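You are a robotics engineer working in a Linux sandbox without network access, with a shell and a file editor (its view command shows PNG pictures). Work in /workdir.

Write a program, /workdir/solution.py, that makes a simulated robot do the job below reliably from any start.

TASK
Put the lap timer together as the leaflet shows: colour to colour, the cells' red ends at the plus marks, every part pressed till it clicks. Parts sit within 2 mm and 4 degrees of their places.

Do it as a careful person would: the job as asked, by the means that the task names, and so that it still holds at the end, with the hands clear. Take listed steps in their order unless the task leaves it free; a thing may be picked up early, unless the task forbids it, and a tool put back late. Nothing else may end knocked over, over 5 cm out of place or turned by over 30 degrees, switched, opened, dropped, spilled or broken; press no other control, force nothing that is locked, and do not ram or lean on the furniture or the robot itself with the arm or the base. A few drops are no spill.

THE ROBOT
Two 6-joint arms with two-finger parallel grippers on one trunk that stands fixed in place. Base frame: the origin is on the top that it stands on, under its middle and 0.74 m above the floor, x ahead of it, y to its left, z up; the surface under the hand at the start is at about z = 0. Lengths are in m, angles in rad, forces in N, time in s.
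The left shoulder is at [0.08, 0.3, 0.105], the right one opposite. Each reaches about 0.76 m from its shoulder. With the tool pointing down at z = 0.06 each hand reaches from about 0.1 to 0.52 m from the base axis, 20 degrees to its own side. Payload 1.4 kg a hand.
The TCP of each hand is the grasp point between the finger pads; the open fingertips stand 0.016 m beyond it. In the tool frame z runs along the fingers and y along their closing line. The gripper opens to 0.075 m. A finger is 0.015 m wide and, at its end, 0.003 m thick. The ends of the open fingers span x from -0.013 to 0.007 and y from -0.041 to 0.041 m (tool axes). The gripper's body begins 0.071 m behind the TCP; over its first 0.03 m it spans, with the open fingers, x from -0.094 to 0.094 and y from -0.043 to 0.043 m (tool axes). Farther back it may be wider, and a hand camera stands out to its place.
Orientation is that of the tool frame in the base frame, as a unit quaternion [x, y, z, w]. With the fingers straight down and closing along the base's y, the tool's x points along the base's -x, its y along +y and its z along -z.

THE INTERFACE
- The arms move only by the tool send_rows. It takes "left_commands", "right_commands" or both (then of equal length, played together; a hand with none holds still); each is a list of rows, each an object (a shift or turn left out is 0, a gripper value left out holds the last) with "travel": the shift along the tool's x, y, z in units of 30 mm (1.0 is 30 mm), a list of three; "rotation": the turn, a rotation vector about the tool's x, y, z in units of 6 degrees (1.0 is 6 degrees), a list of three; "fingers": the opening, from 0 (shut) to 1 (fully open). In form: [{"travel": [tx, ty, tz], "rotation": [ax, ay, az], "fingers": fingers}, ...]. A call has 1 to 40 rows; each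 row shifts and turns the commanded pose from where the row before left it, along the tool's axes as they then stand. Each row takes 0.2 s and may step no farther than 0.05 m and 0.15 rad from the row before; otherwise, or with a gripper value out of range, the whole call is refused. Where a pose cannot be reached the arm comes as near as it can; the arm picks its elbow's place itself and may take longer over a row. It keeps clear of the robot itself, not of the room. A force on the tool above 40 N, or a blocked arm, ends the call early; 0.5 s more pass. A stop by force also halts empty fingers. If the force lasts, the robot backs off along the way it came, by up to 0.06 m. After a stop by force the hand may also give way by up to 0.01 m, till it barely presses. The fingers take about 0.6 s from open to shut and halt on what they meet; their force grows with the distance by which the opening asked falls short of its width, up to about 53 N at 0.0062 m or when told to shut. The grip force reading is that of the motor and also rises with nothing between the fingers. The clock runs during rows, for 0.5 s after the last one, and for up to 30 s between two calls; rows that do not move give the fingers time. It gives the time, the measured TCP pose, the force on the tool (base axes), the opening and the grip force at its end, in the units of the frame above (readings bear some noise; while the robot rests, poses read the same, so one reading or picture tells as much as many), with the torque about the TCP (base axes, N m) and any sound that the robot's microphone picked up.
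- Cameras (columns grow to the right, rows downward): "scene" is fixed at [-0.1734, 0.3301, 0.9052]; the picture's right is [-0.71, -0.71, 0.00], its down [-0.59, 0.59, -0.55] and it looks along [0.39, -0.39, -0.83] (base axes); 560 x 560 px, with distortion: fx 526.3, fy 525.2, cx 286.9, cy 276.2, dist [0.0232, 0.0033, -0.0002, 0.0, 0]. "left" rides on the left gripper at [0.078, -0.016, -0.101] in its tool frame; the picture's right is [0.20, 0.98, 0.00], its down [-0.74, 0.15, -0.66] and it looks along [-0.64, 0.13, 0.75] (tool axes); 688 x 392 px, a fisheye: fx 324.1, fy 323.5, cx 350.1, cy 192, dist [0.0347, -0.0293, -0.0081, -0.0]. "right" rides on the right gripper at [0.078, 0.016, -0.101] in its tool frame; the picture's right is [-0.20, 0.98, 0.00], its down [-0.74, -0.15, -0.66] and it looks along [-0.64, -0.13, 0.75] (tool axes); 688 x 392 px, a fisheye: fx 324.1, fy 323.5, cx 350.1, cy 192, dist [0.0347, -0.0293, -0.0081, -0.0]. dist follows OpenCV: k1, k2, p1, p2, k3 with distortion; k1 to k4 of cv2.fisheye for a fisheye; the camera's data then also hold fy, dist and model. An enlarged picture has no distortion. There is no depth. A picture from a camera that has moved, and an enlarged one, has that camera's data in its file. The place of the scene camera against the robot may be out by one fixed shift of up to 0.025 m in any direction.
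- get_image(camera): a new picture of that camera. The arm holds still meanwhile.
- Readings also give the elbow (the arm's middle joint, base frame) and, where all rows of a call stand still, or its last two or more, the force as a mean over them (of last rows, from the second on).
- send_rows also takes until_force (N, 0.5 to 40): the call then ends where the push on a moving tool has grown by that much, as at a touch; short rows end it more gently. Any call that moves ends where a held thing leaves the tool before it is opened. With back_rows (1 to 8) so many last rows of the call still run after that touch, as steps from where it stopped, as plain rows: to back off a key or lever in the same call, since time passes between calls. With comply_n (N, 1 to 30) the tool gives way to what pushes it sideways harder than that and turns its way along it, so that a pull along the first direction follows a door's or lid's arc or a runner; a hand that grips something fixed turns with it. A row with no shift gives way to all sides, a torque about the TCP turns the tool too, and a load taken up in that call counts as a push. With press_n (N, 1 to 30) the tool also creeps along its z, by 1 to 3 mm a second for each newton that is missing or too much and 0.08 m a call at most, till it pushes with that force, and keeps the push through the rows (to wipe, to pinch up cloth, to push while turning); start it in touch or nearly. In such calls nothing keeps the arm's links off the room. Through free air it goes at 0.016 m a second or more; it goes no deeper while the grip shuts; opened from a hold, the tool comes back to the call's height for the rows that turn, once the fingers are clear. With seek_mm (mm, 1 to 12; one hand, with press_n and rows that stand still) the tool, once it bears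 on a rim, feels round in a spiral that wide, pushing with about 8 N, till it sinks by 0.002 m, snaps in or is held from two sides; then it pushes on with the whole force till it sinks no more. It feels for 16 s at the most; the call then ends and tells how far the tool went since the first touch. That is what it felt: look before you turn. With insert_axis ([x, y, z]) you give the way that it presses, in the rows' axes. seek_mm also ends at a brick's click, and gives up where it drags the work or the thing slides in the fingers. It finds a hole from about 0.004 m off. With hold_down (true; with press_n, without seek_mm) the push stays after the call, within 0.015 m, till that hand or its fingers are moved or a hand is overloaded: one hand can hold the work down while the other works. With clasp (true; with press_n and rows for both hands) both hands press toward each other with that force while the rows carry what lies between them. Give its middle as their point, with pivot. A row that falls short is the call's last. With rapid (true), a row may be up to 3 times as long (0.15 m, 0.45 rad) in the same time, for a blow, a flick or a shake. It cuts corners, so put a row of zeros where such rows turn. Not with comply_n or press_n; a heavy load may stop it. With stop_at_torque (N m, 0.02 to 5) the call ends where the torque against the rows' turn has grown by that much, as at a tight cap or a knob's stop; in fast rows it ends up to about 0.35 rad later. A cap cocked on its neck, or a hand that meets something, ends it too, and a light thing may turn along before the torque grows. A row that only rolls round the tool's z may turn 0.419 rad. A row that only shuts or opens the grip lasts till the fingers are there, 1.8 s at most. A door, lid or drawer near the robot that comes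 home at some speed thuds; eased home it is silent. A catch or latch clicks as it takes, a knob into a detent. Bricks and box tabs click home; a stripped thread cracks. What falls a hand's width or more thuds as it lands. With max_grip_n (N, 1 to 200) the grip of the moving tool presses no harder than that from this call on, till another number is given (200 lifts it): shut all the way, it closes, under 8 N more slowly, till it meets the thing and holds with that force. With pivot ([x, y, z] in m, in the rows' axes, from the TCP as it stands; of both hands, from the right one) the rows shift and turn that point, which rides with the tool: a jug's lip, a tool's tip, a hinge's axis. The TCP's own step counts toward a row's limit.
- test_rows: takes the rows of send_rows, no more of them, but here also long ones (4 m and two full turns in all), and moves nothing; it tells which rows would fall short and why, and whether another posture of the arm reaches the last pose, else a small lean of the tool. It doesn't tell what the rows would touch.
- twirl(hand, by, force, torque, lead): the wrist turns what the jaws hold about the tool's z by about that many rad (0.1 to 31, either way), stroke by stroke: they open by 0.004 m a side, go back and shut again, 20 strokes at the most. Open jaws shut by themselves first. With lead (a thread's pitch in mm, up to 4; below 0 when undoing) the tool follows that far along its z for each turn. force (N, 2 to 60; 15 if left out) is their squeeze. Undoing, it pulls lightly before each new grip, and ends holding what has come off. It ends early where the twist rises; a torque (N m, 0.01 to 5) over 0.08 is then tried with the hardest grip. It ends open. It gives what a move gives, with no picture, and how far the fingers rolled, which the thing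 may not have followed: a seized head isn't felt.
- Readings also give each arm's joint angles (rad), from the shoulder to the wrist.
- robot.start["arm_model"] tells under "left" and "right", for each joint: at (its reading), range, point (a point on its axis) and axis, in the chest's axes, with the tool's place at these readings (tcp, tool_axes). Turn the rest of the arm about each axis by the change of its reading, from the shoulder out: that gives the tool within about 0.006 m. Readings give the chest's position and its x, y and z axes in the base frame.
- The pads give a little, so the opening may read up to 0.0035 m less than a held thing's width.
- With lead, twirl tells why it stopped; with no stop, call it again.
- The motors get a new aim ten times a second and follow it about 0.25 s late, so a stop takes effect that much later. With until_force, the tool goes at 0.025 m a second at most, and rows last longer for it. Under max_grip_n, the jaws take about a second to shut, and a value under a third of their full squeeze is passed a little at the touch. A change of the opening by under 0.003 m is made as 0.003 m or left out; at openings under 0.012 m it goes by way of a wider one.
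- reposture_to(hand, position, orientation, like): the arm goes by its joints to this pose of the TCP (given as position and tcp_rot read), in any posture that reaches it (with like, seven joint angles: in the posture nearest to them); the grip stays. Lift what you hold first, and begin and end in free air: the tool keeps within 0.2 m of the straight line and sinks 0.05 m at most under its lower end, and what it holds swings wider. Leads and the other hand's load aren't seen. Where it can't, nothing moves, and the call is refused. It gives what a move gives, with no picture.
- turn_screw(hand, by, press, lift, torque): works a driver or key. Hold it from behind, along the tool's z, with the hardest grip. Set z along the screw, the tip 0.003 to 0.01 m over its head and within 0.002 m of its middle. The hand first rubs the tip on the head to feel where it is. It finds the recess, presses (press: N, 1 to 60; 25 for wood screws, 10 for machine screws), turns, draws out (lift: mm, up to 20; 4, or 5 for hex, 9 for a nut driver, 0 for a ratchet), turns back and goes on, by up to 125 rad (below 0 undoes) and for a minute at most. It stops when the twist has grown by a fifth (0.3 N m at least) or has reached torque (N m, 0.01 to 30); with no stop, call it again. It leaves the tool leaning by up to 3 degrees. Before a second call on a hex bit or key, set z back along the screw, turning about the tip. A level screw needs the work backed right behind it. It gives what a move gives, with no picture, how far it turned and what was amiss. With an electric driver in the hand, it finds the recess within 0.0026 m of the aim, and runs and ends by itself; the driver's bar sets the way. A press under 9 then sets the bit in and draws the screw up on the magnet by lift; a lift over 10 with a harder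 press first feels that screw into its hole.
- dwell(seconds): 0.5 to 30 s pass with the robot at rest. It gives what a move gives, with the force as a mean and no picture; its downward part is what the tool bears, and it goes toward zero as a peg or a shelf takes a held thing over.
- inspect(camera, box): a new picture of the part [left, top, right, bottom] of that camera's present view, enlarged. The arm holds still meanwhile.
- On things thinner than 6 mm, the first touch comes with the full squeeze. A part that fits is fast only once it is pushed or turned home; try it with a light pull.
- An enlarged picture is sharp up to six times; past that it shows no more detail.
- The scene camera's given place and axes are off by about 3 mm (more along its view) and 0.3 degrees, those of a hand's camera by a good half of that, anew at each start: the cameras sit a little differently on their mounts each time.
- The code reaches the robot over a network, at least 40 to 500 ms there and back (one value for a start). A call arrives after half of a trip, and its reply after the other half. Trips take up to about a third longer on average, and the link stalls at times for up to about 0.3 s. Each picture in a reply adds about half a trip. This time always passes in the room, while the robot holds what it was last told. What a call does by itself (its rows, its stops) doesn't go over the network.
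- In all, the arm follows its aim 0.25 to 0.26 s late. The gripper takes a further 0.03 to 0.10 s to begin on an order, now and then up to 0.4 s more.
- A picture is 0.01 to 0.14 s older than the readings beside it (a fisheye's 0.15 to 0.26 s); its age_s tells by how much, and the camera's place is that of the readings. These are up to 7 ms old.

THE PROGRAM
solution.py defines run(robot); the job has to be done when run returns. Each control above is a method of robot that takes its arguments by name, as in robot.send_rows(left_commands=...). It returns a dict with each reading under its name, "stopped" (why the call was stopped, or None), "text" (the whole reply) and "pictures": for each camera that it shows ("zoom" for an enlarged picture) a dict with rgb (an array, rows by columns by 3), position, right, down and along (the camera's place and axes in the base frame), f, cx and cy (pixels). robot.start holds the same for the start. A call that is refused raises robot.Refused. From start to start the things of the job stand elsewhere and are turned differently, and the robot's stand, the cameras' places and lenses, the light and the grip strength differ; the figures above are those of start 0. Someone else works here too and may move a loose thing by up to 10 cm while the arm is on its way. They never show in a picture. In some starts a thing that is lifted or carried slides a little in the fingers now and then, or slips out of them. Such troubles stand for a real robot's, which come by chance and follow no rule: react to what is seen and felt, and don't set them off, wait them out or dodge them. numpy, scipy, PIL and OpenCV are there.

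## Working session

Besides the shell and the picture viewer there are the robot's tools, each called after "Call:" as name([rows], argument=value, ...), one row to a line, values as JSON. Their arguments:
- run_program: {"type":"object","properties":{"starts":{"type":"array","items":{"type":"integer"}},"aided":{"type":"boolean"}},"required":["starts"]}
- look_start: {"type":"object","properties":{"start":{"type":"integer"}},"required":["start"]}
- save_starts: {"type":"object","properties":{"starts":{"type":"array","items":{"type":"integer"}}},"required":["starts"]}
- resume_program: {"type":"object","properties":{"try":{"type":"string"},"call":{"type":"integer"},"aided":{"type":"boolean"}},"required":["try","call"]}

Start 0 reads:
time_s: 0.0
left_position: [0.3984, 0.2979, 0.1341]
left_tcp_rot: [-0.001, 1.0, -0.002, 0.0]
left_ft_force: [0.3, 0.1, 1.2]
left_wrist_torque: [-0.02, 0.02, -0.01]
left_gripper_width: 0.075
left_gripper_force: 0.1
left_joint angles: [0.003, 0.436, 0.0, 1.255, 1.45, 1.567, 0.005]
left_elbow: [0.1919, 0.2989, 0.3439]
right_position: [0.3978, -0.2983, 0.1308]
right_tcp_rot: [0.001, 1.0, 0.001, -0.001]
right_ft_force: [-1.1, 0.4, 0.3]
right_wrist_torque: [-0.01, 0.0, 0.03]
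right_gripper_width: 0.075
right_gripper_force: 0.1
right_joint angles: [0.003, 0.436, 0.0, 1.269, 1.438, 1.569, 0.005]
right_elbow: [0.191, -0.3001, 0.3441]
chest position: [0.0001, 0.0, 0.1051]
chest axes: [[1.0, 0.0, 0.0], [0.0, 1.0, 0.0], [0.0, 0.0, 1.0]]
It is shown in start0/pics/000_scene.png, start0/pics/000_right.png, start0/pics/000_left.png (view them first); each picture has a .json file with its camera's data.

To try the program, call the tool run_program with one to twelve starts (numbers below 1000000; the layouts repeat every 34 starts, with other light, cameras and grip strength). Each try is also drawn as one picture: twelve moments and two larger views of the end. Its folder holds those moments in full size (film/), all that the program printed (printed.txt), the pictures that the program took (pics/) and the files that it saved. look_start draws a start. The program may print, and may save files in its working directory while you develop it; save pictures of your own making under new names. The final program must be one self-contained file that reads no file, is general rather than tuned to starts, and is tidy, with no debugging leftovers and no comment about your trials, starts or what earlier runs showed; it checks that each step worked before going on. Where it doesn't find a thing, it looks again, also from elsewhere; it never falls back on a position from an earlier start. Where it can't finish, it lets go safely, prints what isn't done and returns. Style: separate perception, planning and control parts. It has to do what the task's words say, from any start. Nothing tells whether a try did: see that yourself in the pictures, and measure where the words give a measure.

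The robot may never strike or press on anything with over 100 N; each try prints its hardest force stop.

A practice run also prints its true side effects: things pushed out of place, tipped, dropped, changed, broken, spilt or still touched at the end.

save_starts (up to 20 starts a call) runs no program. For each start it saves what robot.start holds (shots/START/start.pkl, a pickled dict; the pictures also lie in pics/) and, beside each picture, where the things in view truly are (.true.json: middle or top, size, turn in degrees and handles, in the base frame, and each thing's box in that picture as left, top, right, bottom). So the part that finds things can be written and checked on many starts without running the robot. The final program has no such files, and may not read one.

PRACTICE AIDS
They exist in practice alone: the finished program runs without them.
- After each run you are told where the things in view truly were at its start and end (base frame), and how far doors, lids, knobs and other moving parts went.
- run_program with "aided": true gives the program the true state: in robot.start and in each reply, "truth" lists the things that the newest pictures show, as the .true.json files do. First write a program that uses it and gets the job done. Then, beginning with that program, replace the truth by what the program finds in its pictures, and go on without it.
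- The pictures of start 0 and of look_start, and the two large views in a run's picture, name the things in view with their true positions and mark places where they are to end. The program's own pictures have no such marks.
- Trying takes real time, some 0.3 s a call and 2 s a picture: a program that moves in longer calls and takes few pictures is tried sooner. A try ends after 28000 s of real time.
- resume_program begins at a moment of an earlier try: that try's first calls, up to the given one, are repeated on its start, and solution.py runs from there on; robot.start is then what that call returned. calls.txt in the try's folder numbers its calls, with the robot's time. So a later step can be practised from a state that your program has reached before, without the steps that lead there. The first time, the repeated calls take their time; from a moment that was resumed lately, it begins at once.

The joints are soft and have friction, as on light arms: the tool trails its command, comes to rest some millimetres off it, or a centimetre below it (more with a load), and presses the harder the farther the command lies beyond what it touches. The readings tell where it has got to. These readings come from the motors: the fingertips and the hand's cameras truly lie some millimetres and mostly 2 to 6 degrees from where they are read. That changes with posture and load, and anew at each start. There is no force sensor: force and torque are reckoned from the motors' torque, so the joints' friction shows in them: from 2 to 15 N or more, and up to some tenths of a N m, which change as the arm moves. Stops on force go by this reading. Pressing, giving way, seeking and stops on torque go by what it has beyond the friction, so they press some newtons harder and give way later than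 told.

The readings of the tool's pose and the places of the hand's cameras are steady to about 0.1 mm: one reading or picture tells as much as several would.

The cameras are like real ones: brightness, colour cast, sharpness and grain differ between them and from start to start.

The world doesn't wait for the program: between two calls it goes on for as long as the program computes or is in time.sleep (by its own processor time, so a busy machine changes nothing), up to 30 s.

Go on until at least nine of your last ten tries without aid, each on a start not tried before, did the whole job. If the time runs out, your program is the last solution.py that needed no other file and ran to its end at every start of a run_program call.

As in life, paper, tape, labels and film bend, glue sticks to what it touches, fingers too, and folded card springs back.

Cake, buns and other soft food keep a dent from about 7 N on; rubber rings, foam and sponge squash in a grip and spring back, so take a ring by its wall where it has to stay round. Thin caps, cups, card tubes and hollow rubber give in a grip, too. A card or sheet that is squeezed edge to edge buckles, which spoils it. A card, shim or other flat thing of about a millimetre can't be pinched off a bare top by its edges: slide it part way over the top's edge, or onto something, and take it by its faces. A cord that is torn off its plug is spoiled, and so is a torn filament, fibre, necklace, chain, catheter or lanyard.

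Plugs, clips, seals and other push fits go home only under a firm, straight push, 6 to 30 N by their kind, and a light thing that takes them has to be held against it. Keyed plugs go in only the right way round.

```bash
cd /workdir; ls -laR . | head -50; for f in start0/pics/*.json; do echo $f; cat $f; echo; done; nproc; free -g; python3 -V; pip list 2>/dev/null | head -50
```

```text
.:
total 16
drwxr-xr-x  4 agent agent 4096 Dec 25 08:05 .
drwxr-xr-x 22 root  root  4096 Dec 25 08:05 ..
drwxr-xr-x  2 agent agent 4096 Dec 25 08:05 pics
drwxr-xr-x  3 agent agent 4096 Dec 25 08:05 start0

./pics:
total 8
drwxr-xr-x 2 agent agent 4096 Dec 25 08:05 .
drwxr-xr-x 4 agent agent 4096 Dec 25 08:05 ..

./start0:
total 12
drwxr-xr-x 3 agent agent 4096 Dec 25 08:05 .
drwxr-xr-x 4 agent agent 4096 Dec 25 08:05 ..
drwxr-xr-x 2 agent agent 4096 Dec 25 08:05 pics

./start0/pics:
total 1200
drwxr-xr-x 2 agent agent   4096 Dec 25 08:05 .
drwxr-xr-x 3 agent agent   4096 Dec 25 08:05 ..
-rw-r--r-- 1 agent agent    270 Jan  1  1970 000_left.json
-rw-r--r-- 1 agent agent 344022 Jan  1  1970 000_left.png
-rw-r--r-- 1 agent agent    275 Jan  1  1970 000_right.json
-rw-r--r-- 1 agent agent 317324 Jan  1  1970 000_right.png
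-rw-r--r-- 1 agent agent    275 Jan  1  1970 000_scene.json
-rw-r--r-- 1 agent agent 542021 Jan  1  1970 000_scene.png
start0/pics/000_left.json
{"position": [0.32, 0.282, 0.2352], "right": [-0.2042, 0.9789, -0.0033], "down": [0.7386, 0.1562, 0.6558], "along": [0.6424, 0.1316, -0.755], "f": 324.1, "cx": 350.1, "cy": 192.0, "fy": 323.5, "dist": [0.0347, -0.0293, -0.0081, -0.0], "model": "fisheye", "age_s": 0.217}
start0/pics/000_right.json
{"position": [0.3205, -0.2824, 0.2317], "right": [0.2043, 0.9789, 0.0021], "down": [0.7396, -0.1558, 0.6548], "along": [0.6413, -0.1323, -0.7559], "f": 324.1, "cx": 350.1, "cy": 192.0, "fy": 323.5, "dist": [0.0347, -0.0293, -0.0081, -0.0], "model": "fisheye", "age_s": 0.232}
start0/pics/000_scene.json
{"position": [-0.1734, 0.3301, 0.9052], "right": [-0.7053, -0.7089, 0.0], "down": [-0.5909, 0.5879, -0.5524], "along": [0.3916, -0.3896, -0.8336], "f": 526.3, "cx": 286.9, "cy": 276.2, "fy": 525.2, "dist": [0.0232, 0.0033, -0.0002, 0.0, 0], "model": "radial", "age_s": 0.059}
2
               total        used        free      shared  buff/cache   available
Mem:               3           0           3           0           0           3
Swap:              0           0           0
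Python 3.13.15
```

View /workdir/start0/pics/000_scene.png

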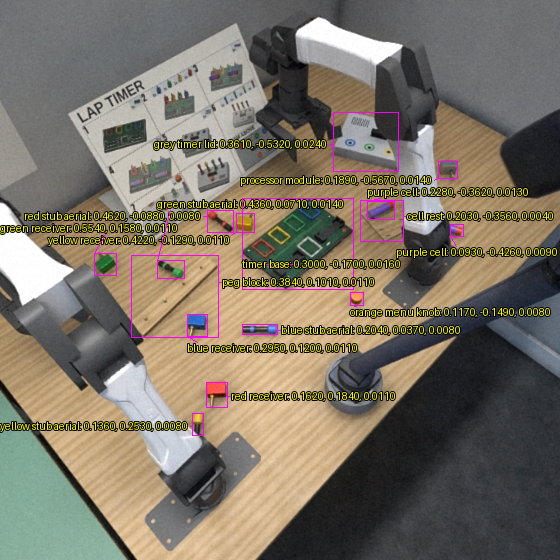

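View /workdir/start0/pics/000_right.png

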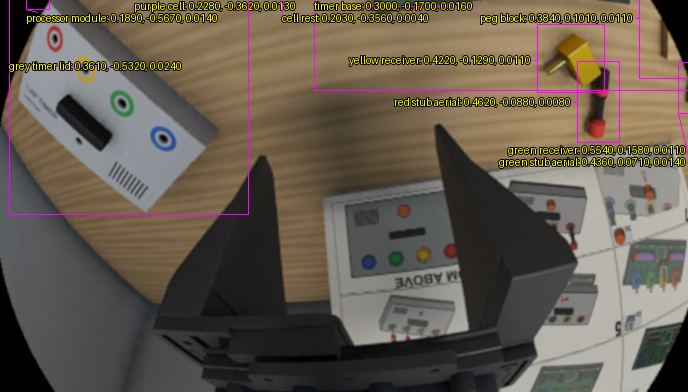

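View /workdir/start0/pics/000_left.png

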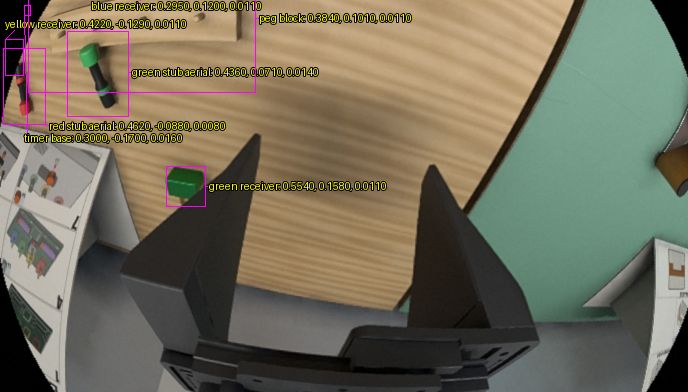

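Call:
save_starts(starts=[0,1,2,3,4,5,6,7,8,9,10,11,12,13,14,15,16,17,18,19])

```text
shots/0: start.pkl, pics/000_scene.true.json, pics/000_right.true.json, pics/000_left.true.json
shots/1: start.pkl, pics/000_scene.true.json, pics/000_right.true.json, pics/000_left.true.json
shots/2: start.pkl, pics/000_scene.true.json, pics/000_right.true.json, pics/000_left.true.json
shots/3: start.pkl, pics/000_scene.true.json, pics/000_right.true.json, pics/000_left.true.json
shots/4: start.pkl, pics/000_scene.true.json, pics/000_right.true.json, pics/000_left.true.json
shots/5: start.pkl, pics/000_scene.true.json, pics/000_right.true.json, pics/000_left.true.json
shots/6: start.pkl, pics/000_scene.true.json, pics/000_right.true.json, pics/000_left.true.json
shots/7: start.pkl, pics/000_scene.true.json, pics/000_right.true.json, pics/000_left.true.json
shots/8: start.pkl, pics/000_scene.true.json, pics/000_right.true.json, pics/000_left.true.json
shots/9: start.pkl, pics/000_scene.true.json, pics/000_right.true.json, pics/000_left.true.json
shots/10: start.pkl, pics/000_scene.true.json, pics/000_right.true.json, pics/000_left.true.json
shots/11: start.pkl, pics/000_scene.true.json, pics/000_right.true.json, pics/000_left.true.json
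shots/12: start.pkl, pics/000_scene.true.json, pics/000_right.true.json, pics/000_left.true.json
shots/13: start.pkl, pics/000_scene.true.json, pics/000_right.true.json, pics/000_left.true.json
shots/14: start.pkl, pics/000_scene.true.json, pics/000_right.true.json, pics/000_left.true.json
shots/15: start.pkl, pics/000_scene.true.json, pics/000_right.true.json, pics/000_left.true.json
shots/16: start.pkl, pics/000_scene.true.json, pics/000_right.true.json, pics/000_left.true.json
shots/17: start.pkl, pics/000_scene.true.json, pics/000_right.true.json, pics/000_left.true.json
shots/18: start.pkl, pics/000_scene.true.json, pics/000_right.true.json, pics/000_left.true.json
shots/19: start.pkl, pics/000_scene.true.json, pics/000_right.true.json, pics/000_left.true.json
```

```bash
cd /workdir; python3 -c "
import numpy, scipy, cv2, PIL
print(numpy.__version__, scipy.__version__, cv2.__version__, PIL.__version__)
"; python3 -c "import matplotlib; print(matplotlib.__version__)"; python3 -c "import torch"; python3 -c "import sklearn"; which gcc g++ cc; df -h /workdir; ls -R shots | head -40
```

```text
2.3.5 1.16.1 4.12.0 12.3.0
Filesystem      Size  Used Avail Use% Mounted on
/dev/vda        252G  1.4G   80G   2% /
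shots:
0
1
10
11
12
13
14
15
16
17
18
19
2
3
4
5
6
7
8
9

shots/0:
pics
start.pkl

shots/0/pics:
000_left.json
000_left.png
000_left.true.json
000_right.json
000_right.png
000_right.true.json
000_scene.json
000_scene.png
000_scene.true.json

shots/1:
pics
start.pklTraceback (most recent call last):
  File "<string>", line 1, in <module>
    import matplotlib; print(matplotlib.__version__)
    ^^^^^^^^^^^^^^^^^
ModuleNotFoundError: No module named 'matplotlib'
Traceback (most recent call last):
  File "<string>", line 1, in <module>
    import torch
ModuleNotFoundError: No module named 'torch'
Traceback (most recent call last):
  File "<string>", line 1, in <module>
    import sklearn
ModuleNotFoundError: No module named 'sklearn'
which: no gcc in (/usr/local/sbin:/usr/local/bin:/usr/sbin:/usr/bin:/sbin:/bin)
which: no g++ in (/usr/local/sbin:/usr/local/bin:/usr/sbin:/usr/bin:/sbin:/bin)
which: no cc in (/usr/local/sbin:/usr/local/bin:/usr/sbin:/usr/bin:/sbin:/bin)
```

```bash
cd /workdir; cat shots/0/pics/000_scene.true.json; echo; python3 -c "
import pickle
d=pickle.load(open('shots/0/start.pkl','rb'))
for k,v in d.items():
    if k=='pictures':
        for c,p in v.items(): print(c,{a:(b.shape if hasattr(b,'shape') and a=='rgb' else b) for a,b in p.items()})
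    else: print(k,repr(v))
"
```

```text
{"time_s": 0.0, "things": [{"name": "red receiver", "centre": [0.162, 0.184, 0.011], "size": [0.022, 0.034, 0.042], "yaw": 129.0, "tilt": 90, "foot_top_z": [0.0, 0.022], "box": [206, 382, 227, 407]}, {"name": "yellow receiver", "centre": [0.422, -0.129, 0.011], "size": [0.022, 0.034, 0.042], "yaw": -66.0, "tilt": 90, "foot_top_z": [0.0, 0.022], "box": [236, 213, 254, 232]}, {"name": "green receiver", "centre": [0.554, 0.158, 0.011], "size": [0.022, 0.034, 0.042], "yaw": -6.0, "tilt": 90, "foot_top_z": [0.0, 0.022], "box": [94, 253, 116, 275]}, {"name": "blue receiver", "centre": [0.295, 0.12, 0.011], "size": [0.022, 0.034, 0.042], "yaw": 123.0, "tilt": 90, "foot_top_z": [0.0, 0.022], "box": [187, 314, 207, 336]}, {"name": "purple cell", "centre": [0.093, -0.426, 0.009], "size": [0.065, 0.018, 0.018], "yaw": -158.0, "tilt": 0, "foot_top_z": [0.0, 0.018], "box": [450, 224, 463, 236]}, {"name": "purple cell", "centre": [0.228, -0.362, 0.013], "size": [0.065, 0.018, 0.018], "yaw": -104.0, "tilt": 5, "foot_top_z": [0.003, 0.023], "box": [367, 201, 394, 219]}, {"name": "processor module", "centre": [0.189, -0.567, 0.014], "size": [0.028, 0.036, 0.04], "yaw": 135.0, "tilt": 90, "foot_top_z": [0.0, 0.028], "box": [438, 161, 457, 178]}, {"name": "grey timer lid", "centre": [0.361, -0.532, 0.024], "size": [0.21, 0.132, 0.048], "yaw": 25.0, "tilt": 0, "foot_top_z": [0.0, 0.048], "box": [333, 112, 398, 171]}, {"name": "red stub aerial", "centre": [0.462, -0.088, 0.008], "size": [0.018, 0.018, 0.066], "yaw": 90.0, "tilt": 88, "foot_top_z": [-0.006, 0.022], "box": [207, 210, 233, 232]}, {"name": "yellow stub aerial", "centre": [0.136, 0.253, 0.008], "size": [0.018, 0.018, 0.066], "yaw": -143.0, "tilt": 88, "foot_top_z": [-0.004, 0.02], "box":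 [192, 413, 203, 435]}, {"name": "green stub aerial", "centre": [0.436, 0.071, 0.014], "size": [0.018, 0.018, 0.066], "yaw": -43.0, "tilt": 77, "foot_top_z": [-0.004, 0.033], "box": [157, 260, 184, 278]}, {"name": "blue stub aerial", "centre": [0.204, 0.037, 0.008], "size": [0.018, 0.018, 0.066], "yaw": 44.0, "tilt": 88, "foot_top_z": [-0.002, 0.019], "box": [242, 324, 277, 334]}, {"name": "orange menu knob", "centre": [0.117, -0.149, 0.008], "size": [0.022, 0.022, 0.016], "yaw": 117.0, "tilt": 0, "foot_top_z": [0.0, 0.016], "box": [350, 292, 363, 305]}, {"name": "timer base", "centre": [0.3, -0.17, 0.016], "size": [0.21, 0.132, 0.031], "yaw": -90.0, "tilt": 0, "foot_top_z": [0.0, 0.031], "box": [242, 198, 353, 289]}, {"name": "peg block", "centre": [0.384, 0.101, 0.011], "size": [0.21, 0.04, 0.022], "yaw": -84.0, "tilt": 0, "foot_top_z": [0.0, 0.022], "box": [131, 255, 218, 337]}, {"name": "cell rest", "centre": [0.203, -0.356, 0.004], "size": [0.08, 0.092, 0.008], "yaw": -104.0, "tilt": 0, "foot_top_z": [0.0, 0.008], "box": [360, 200, 403, 241]}]}
stopped None
text 'time_s: 0.0\nleft_position: [0.3984, 0.2979, 0.1341]\nleft_tcp_rot: [-0.001, 1.0, -0.002, 0.0]\nleft_ft_force: [0.3, 0.1, 1.2]\nleft_wrist_torque: [-0.02, 0.02, -0.01]\nleft_gripper_width: 0.075\nleft_gripper_force: 0.1\nleft_joint angles: [0.003, 0.436, 0.0, 1.255, 1.45, 1.567, 0.005]\nleft_elbow: [0.1919, 0.2989, 0.3439]\nright_position: [0.3978, -0.2983, 0.1308]\nright_tcp_rot: [0.001, 1.0, 0.001, -0.001]\nright_ft_force: [-1.1, 0.4, 0.3]\nright_wrist_torque: [-0.01, 0.0, 0.03]\nright_gripper_width: 0.075\nright_gripper_force: 0.1\nright_joint angles: [0.003, 0.436, 0.0, 1.269, 1.438, 1.569, 0.005]\nright_elbow: [0.191, -0.3001, 0.3441]\nchest position: [0.0001, 0.0, 0.1051]\nchest axes: [[1.0, 0.0, 0.0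], [0.0, 1.0, 0.0], [0.0, 0.0, 1.0]]'
time_s 0.0
left_position [0.3984, 0.2979, 0.1341]
left_tcp_rot [-0.001, 1.0, -0.002, 0.0]
left_ft_force [0.3, 0.1, 1.2]
left_wrist_torque [-0.02, 0.02, -0.01]
left_gripper_width 0.075
left_gripper_force 0.1
left_joint angles [0.003, 0.436, 0.0, 1.255, 1.45, 1.567, 0.005]
left_elbow [0.1919, 0.2989, 0.3439]
right_position [0.3978, -0.2983, 0.1308]
right_tcp_rot [0.001, 1.0, 0.001, -0.001]
right_ft_force [-1.1, 0.4, 0.3]
right_wrist_torque [-0.01, 0.0, 0.03]
right_gripper_width 0.075
right_gripper_force 0.1
right_joint angles [0.003, 0.436, 0.0, 1.269, 1.438, 1.569, 0.005]
right_elbow [0.191, -0.3001, 0.3441]
chest position [0.0001, 0.0, 0.1051]
chest axes [[1.0, 0.0, 0.0], [0.0, 1.0, 0.0], [0.0, 0.0, 1.0]]
scene {'position': array([-0.1734,  0.3301,  0.9052]), 'right': array([-0.7053, -0.7089,  0.    ]), 'down': array([-0.5909,  0.5879, -0.5524]), 'along': array([ 0.3916, -0.3896, -0.8336]), 'f': 526.3, 'cx': 286.9, 'cy': 276.2, 'fy': 525.2, 'dist': array([ 0.0232,  0.0033, -0.0002,  0.    ,  0.    ]), 'model': 'radial', 'age_s': 0.059, 'rgb': (560, 560, 3)}
right {'position': array([ 0.3205, -0.2824,  0.2317]), 'right': array([0.2043, 0.9789, 0.0021]), 'down': array([ 0.7396, -0.1558,  0.6548]), 'along': array([ 0.6413, -0.1323, -0.7559]), 'f': 324.1, 'cx': 350.1, 'cy': 192.0, 'fy': 323.5, 'dist': array([ 0.0347, -0.0293, -0.0081, -0.    ]), 'model': 'fisheye', 'age_s': 0.232, 'rgb': (392, 688, 3)}
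left {'position': array([0.32  , 0.282 , 0.2352]), 'right': array([-0.2042,  0.9789, -0.0033]), 'down': array([0.7386, 0.1562, 0.6558]), 'along': array([ 0.6424,  0.1316, -0.755 ]), 'f': 324.1, 'cx': 350.1, 'cy': 192.0, 'fy': 323.5, 'dist': array([ 0.0347, -0.0293, -0.0081, -0.    ]), 'model': 'fisheye', 'age_s': 0.217, 'rgb': (392, 688, 3)}
arm_model {'left': {'at': [0.00401, 0.43686, 0.0, 1.25419, 1.45002, 1.56731, 0.00506], 'range': [[-2.58309, 3.01942], [-1.53589, 2.05949], [0.0, 0.0], [0.03491, 3.05433], [-1.53589, 1.53589], [0.03491, 3.10669], [-2.05949, 2.05949]], 'point': [[0.06, 0.3, -0.0409], [0.08, 0.2999, 0.0], [0.08, 0.2999, 0.0], [0.1917, 0.2994, 0.2392], [0.4421, 0.2984, 0.2694], [0.4817, 0.2983, 0.1955], [0.4422, 0.2983, 0.1601]], 'axis': [[0.0, 0.0, -1.0], [0.004, 1.0, 0.0], [0.0, 0.0, 0.0], [0.004, 1.0, 0.0], [0.004, 1.0, 0.0], [1.0, -0.004, 0.0007], [-0.0007, 0.0035, 1.0]], 'slides': [False, False, False, False, False, False, False], 'tcp': [0.3983, 0.2978, 0.0291], 'tool_axes': [[-1.0, -0.001, -0.0007], [-0.001, 1.0, -0.0035], [0.0007, -0.0035, -1.0]]}, 'right': {'at': [0.00349, 0.43563, 0.0, 1.26938, 1.43763, 1.56835, 0.00524], 'range': [[-2.58309, 3.01942], [-1.53589, 2.05949], [0.0, 0.0], [0.03491, 3.05433], [-1.53589, 1.53589], [0.03491, 3.10669], [-2.05949, 2.05949]], 'point': [[0.06, -0.3, -0.0409], [0.08, -0.2999, 0.0], [0.08, -0.2999, 0.0], [0.1914, -0.2995, 0.2394], [0.4422, -0.2986, 0.266], [0.4817, -0.2985, 0.192], [0.4421, -0.2986, 0.1567]], 'axis': [[0.0, 0.0, 1.0], [-0.0035, 1.0, 0.0], [0.0, 0.0, 0.0], [-0.0035, 1.0, 0.0], [-0.0035, 1.0, 0.0], [-1.0, -0.0035, 0.0011], [-0.0011, 0.0025, -1.0]], 'slides': [False, False, False, False, False, False, False], 'tcp': [0.398, -0.2982, 0.0258], 'tool_axes': [[-1.0, 0.0018, 0.0012], [0.0018, 1.0,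 0.0025], [-0.0011, 0.0025, -1.0]]}}
```

```bash
cd /workdir; mkdir -p v; python3 -c "
import cv2, numpy as np
ims=[cv2.imread(f'shots/{i}/pics/000_scene.png') for i in range(20)]
for k in range(0,20,6):
    s=ims[k:k+6]
    while len(s)<6: s.append(np.zeros_like(ims[0]))
    cv2.imwrite(f'v/sc{k}.png',np.vstack([np.hstack(s[:3]),np.hstack(s[3:])]))
"
```

```text
(no output)
```

View /workdir/v/sc0.png

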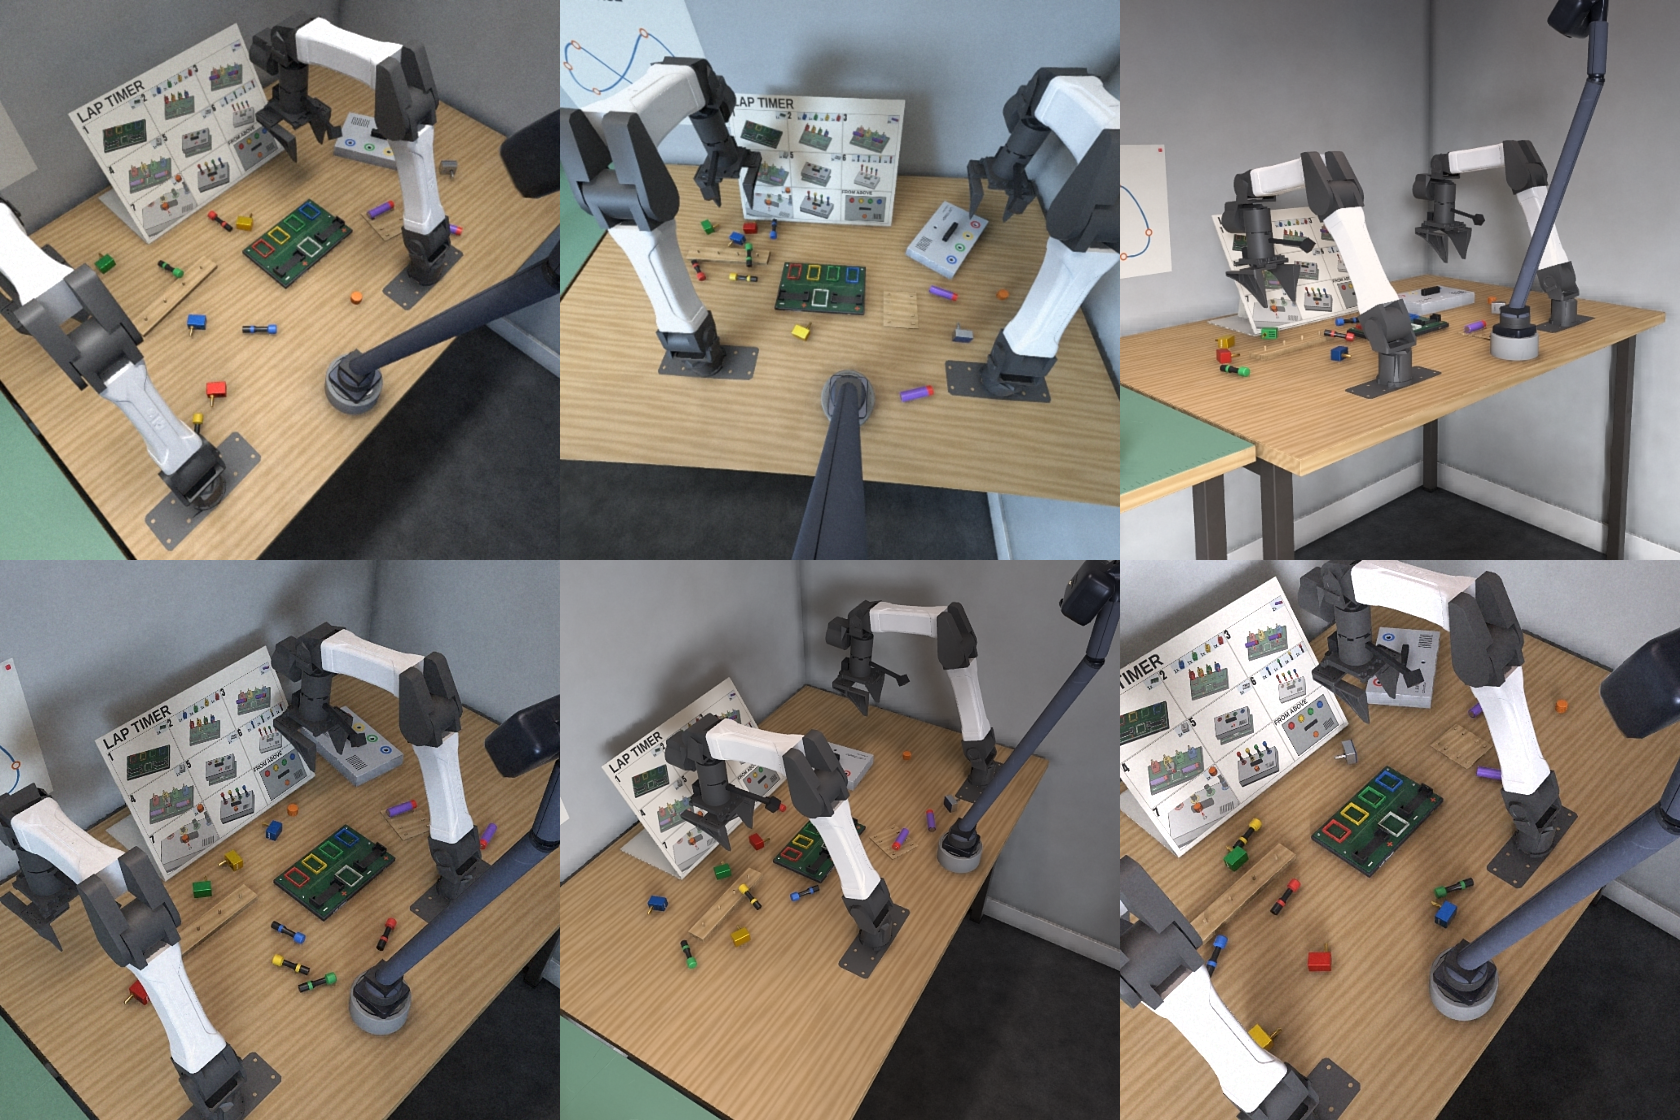

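View /workdir/v/sc6.png

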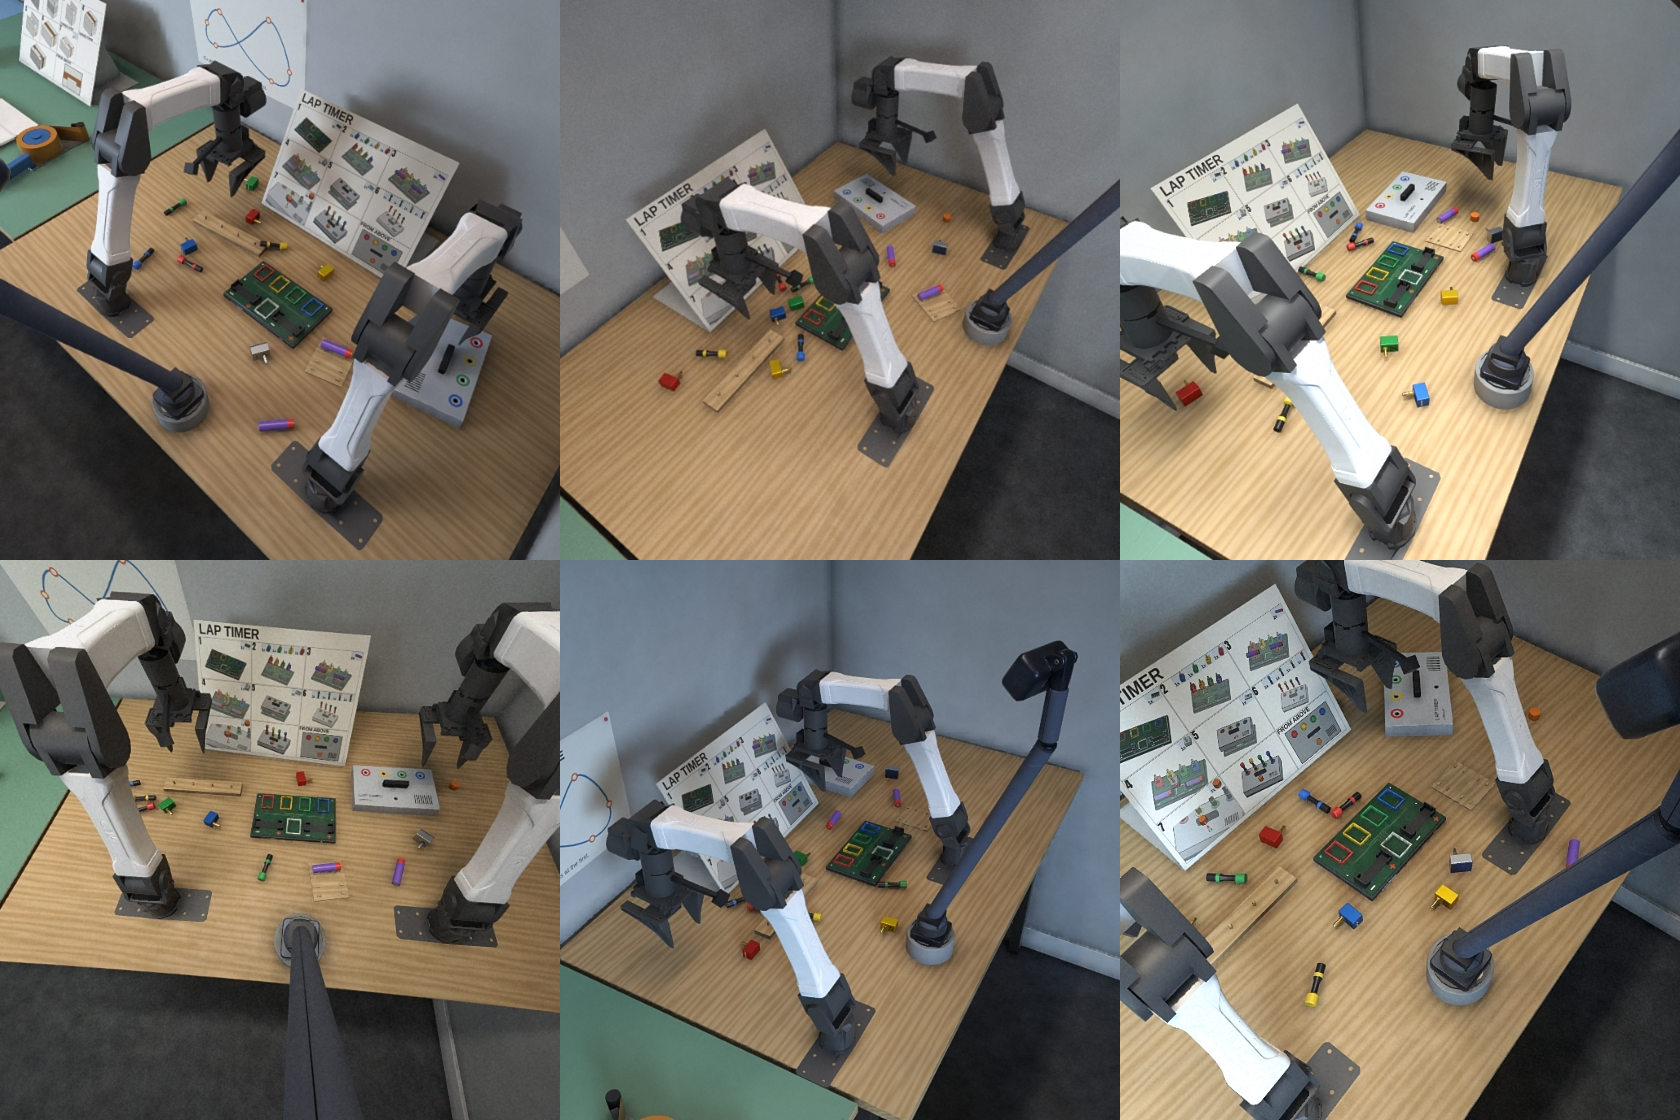

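Call:
save_starts(starts=[20,21,22,23,24,25,26,27,28,29,30,31,32,33,34,35,36,37,38,39])

```text
shots/20: start.pkl, pics/000_scene.true.json, pics/000_right.true.json, pics/000_left.true.json
shots/21: start.pkl, pics/000_scene.true.json, pics/000_right.true.json, pics/000_left.true.json
shots/22: start.pkl, pics/000_scene.true.json, pics/000_right.true.json, pics/000_left.true.json
shots/23: start.pkl, pics/000_scene.true.json, pics/000_right.true.json, pics/000_left.true.json
shots/24: start.pkl, pics/000_scene.true.json, pics/000_right.true.json, pics/000_left.true.json
shots/25: start.pkl, pics/000_scene.true.json, pics/000_right.true.json, pics/000_left.true.json
shots/26: start.pkl, pics/000_scene.true.json, pics/000_right.true.json, pics/000_left.true.json
shots/27: start.pkl, pics/000_scene.true.json, pics/000_right.true.json, pics/000_left.true.json
shots/28: start.pkl, pics/000_scene.true.json, pics/000_right.true.json, pics/000_left.true.json
shots/29: start.pkl, pics/000_scene.true.json, pics/000_right.true.json, pics/000_left.true.json
shots/30: start.pkl, pics/000_scene.true.json, pics/000_right.true.json, pics/000_left.true.json
shots/31: start.pkl, pics/000_scene.true.json, pics/000_right.true.json, pics/000_left.true.json
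shots/32: start.pkl, pics/000_scene.true.json, pics/000_right.true.json, pics/000_left.true.json
shots/33: start.pkl, pics/000_scene.true.json, pics/000_right.true.json, pics/000_left.true.json
shots/34: start.pkl, pics/000_scene.true.json, pics/000_right.true.json, pics/000_left.true.json
shots/35: start.pkl, pics/000_scene.true.json, pics/000_right.true.json, pics/000_left.true.json
shots/36: start.pkl, pics/000_scene.true.json, pics/000_right.true.json, pics/000_left.true.json
shots/37: start.pkl, pics/000_scene.true.json, pics/000_right.true.json, pics/000_left.true.json
shots/38: start.pkl, pics/000_scene.true.json, pics/000_right.true.json, pics/000_left.true.json
shots/39: start.pkl, pics/000_scene.true.json, pics/000_right.true.json, pics/000_left.true.json
```

Call:
look_start(start=1)

```text
time_s: 0.0
left_position: [0.3976, 0.2977, 0.1314]
left_tcp_rot: [-0.001, 1.0, -0.002, -0.001]
left_ft_force: [0.2, 1.0, -1.0]
left_wrist_torque: [0.0, 0.0, -0.01]
left_gripper_width: 0.075
left_gripper_force: 0.1
left_joint angles: [0.005, 0.435, 0.0, 1.267, 1.442, 1.567, 0.005]
left_elbow: [0.191, 0.2991, 0.344]
right_position: [0.3983, -0.2982, 0.1308]
right_tcp_rot: [0.001, 1.0, 0.001, 0.0]
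right_ft_force: [0.6, 0.1, -0.3]
right_wrist_torque: [-0.01, -0.01, 0.01]
right_gripper_width: 0.075
right_gripper_force: 0.0
right_joint angles: [0.003, 0.435, 0.0, 1.269, 1.436, 1.569, 0.007]
right_elbow: [0.1909, -0.2999, 0.3439]
chest position: [-0.0, -0.0002, 0.1048]
chest axes: [[1.0, 0.0, 0.0], [0.0, 1.0, 0.0], [0.0, 0.0, 1.0]]
head pan, tilt: [0.072, 1.018]
pictures: runs/003_start1/pics/000_scene.png, runs/003_start1/pics/000_right.png, runs/003_start1/pics/000_left.png
```

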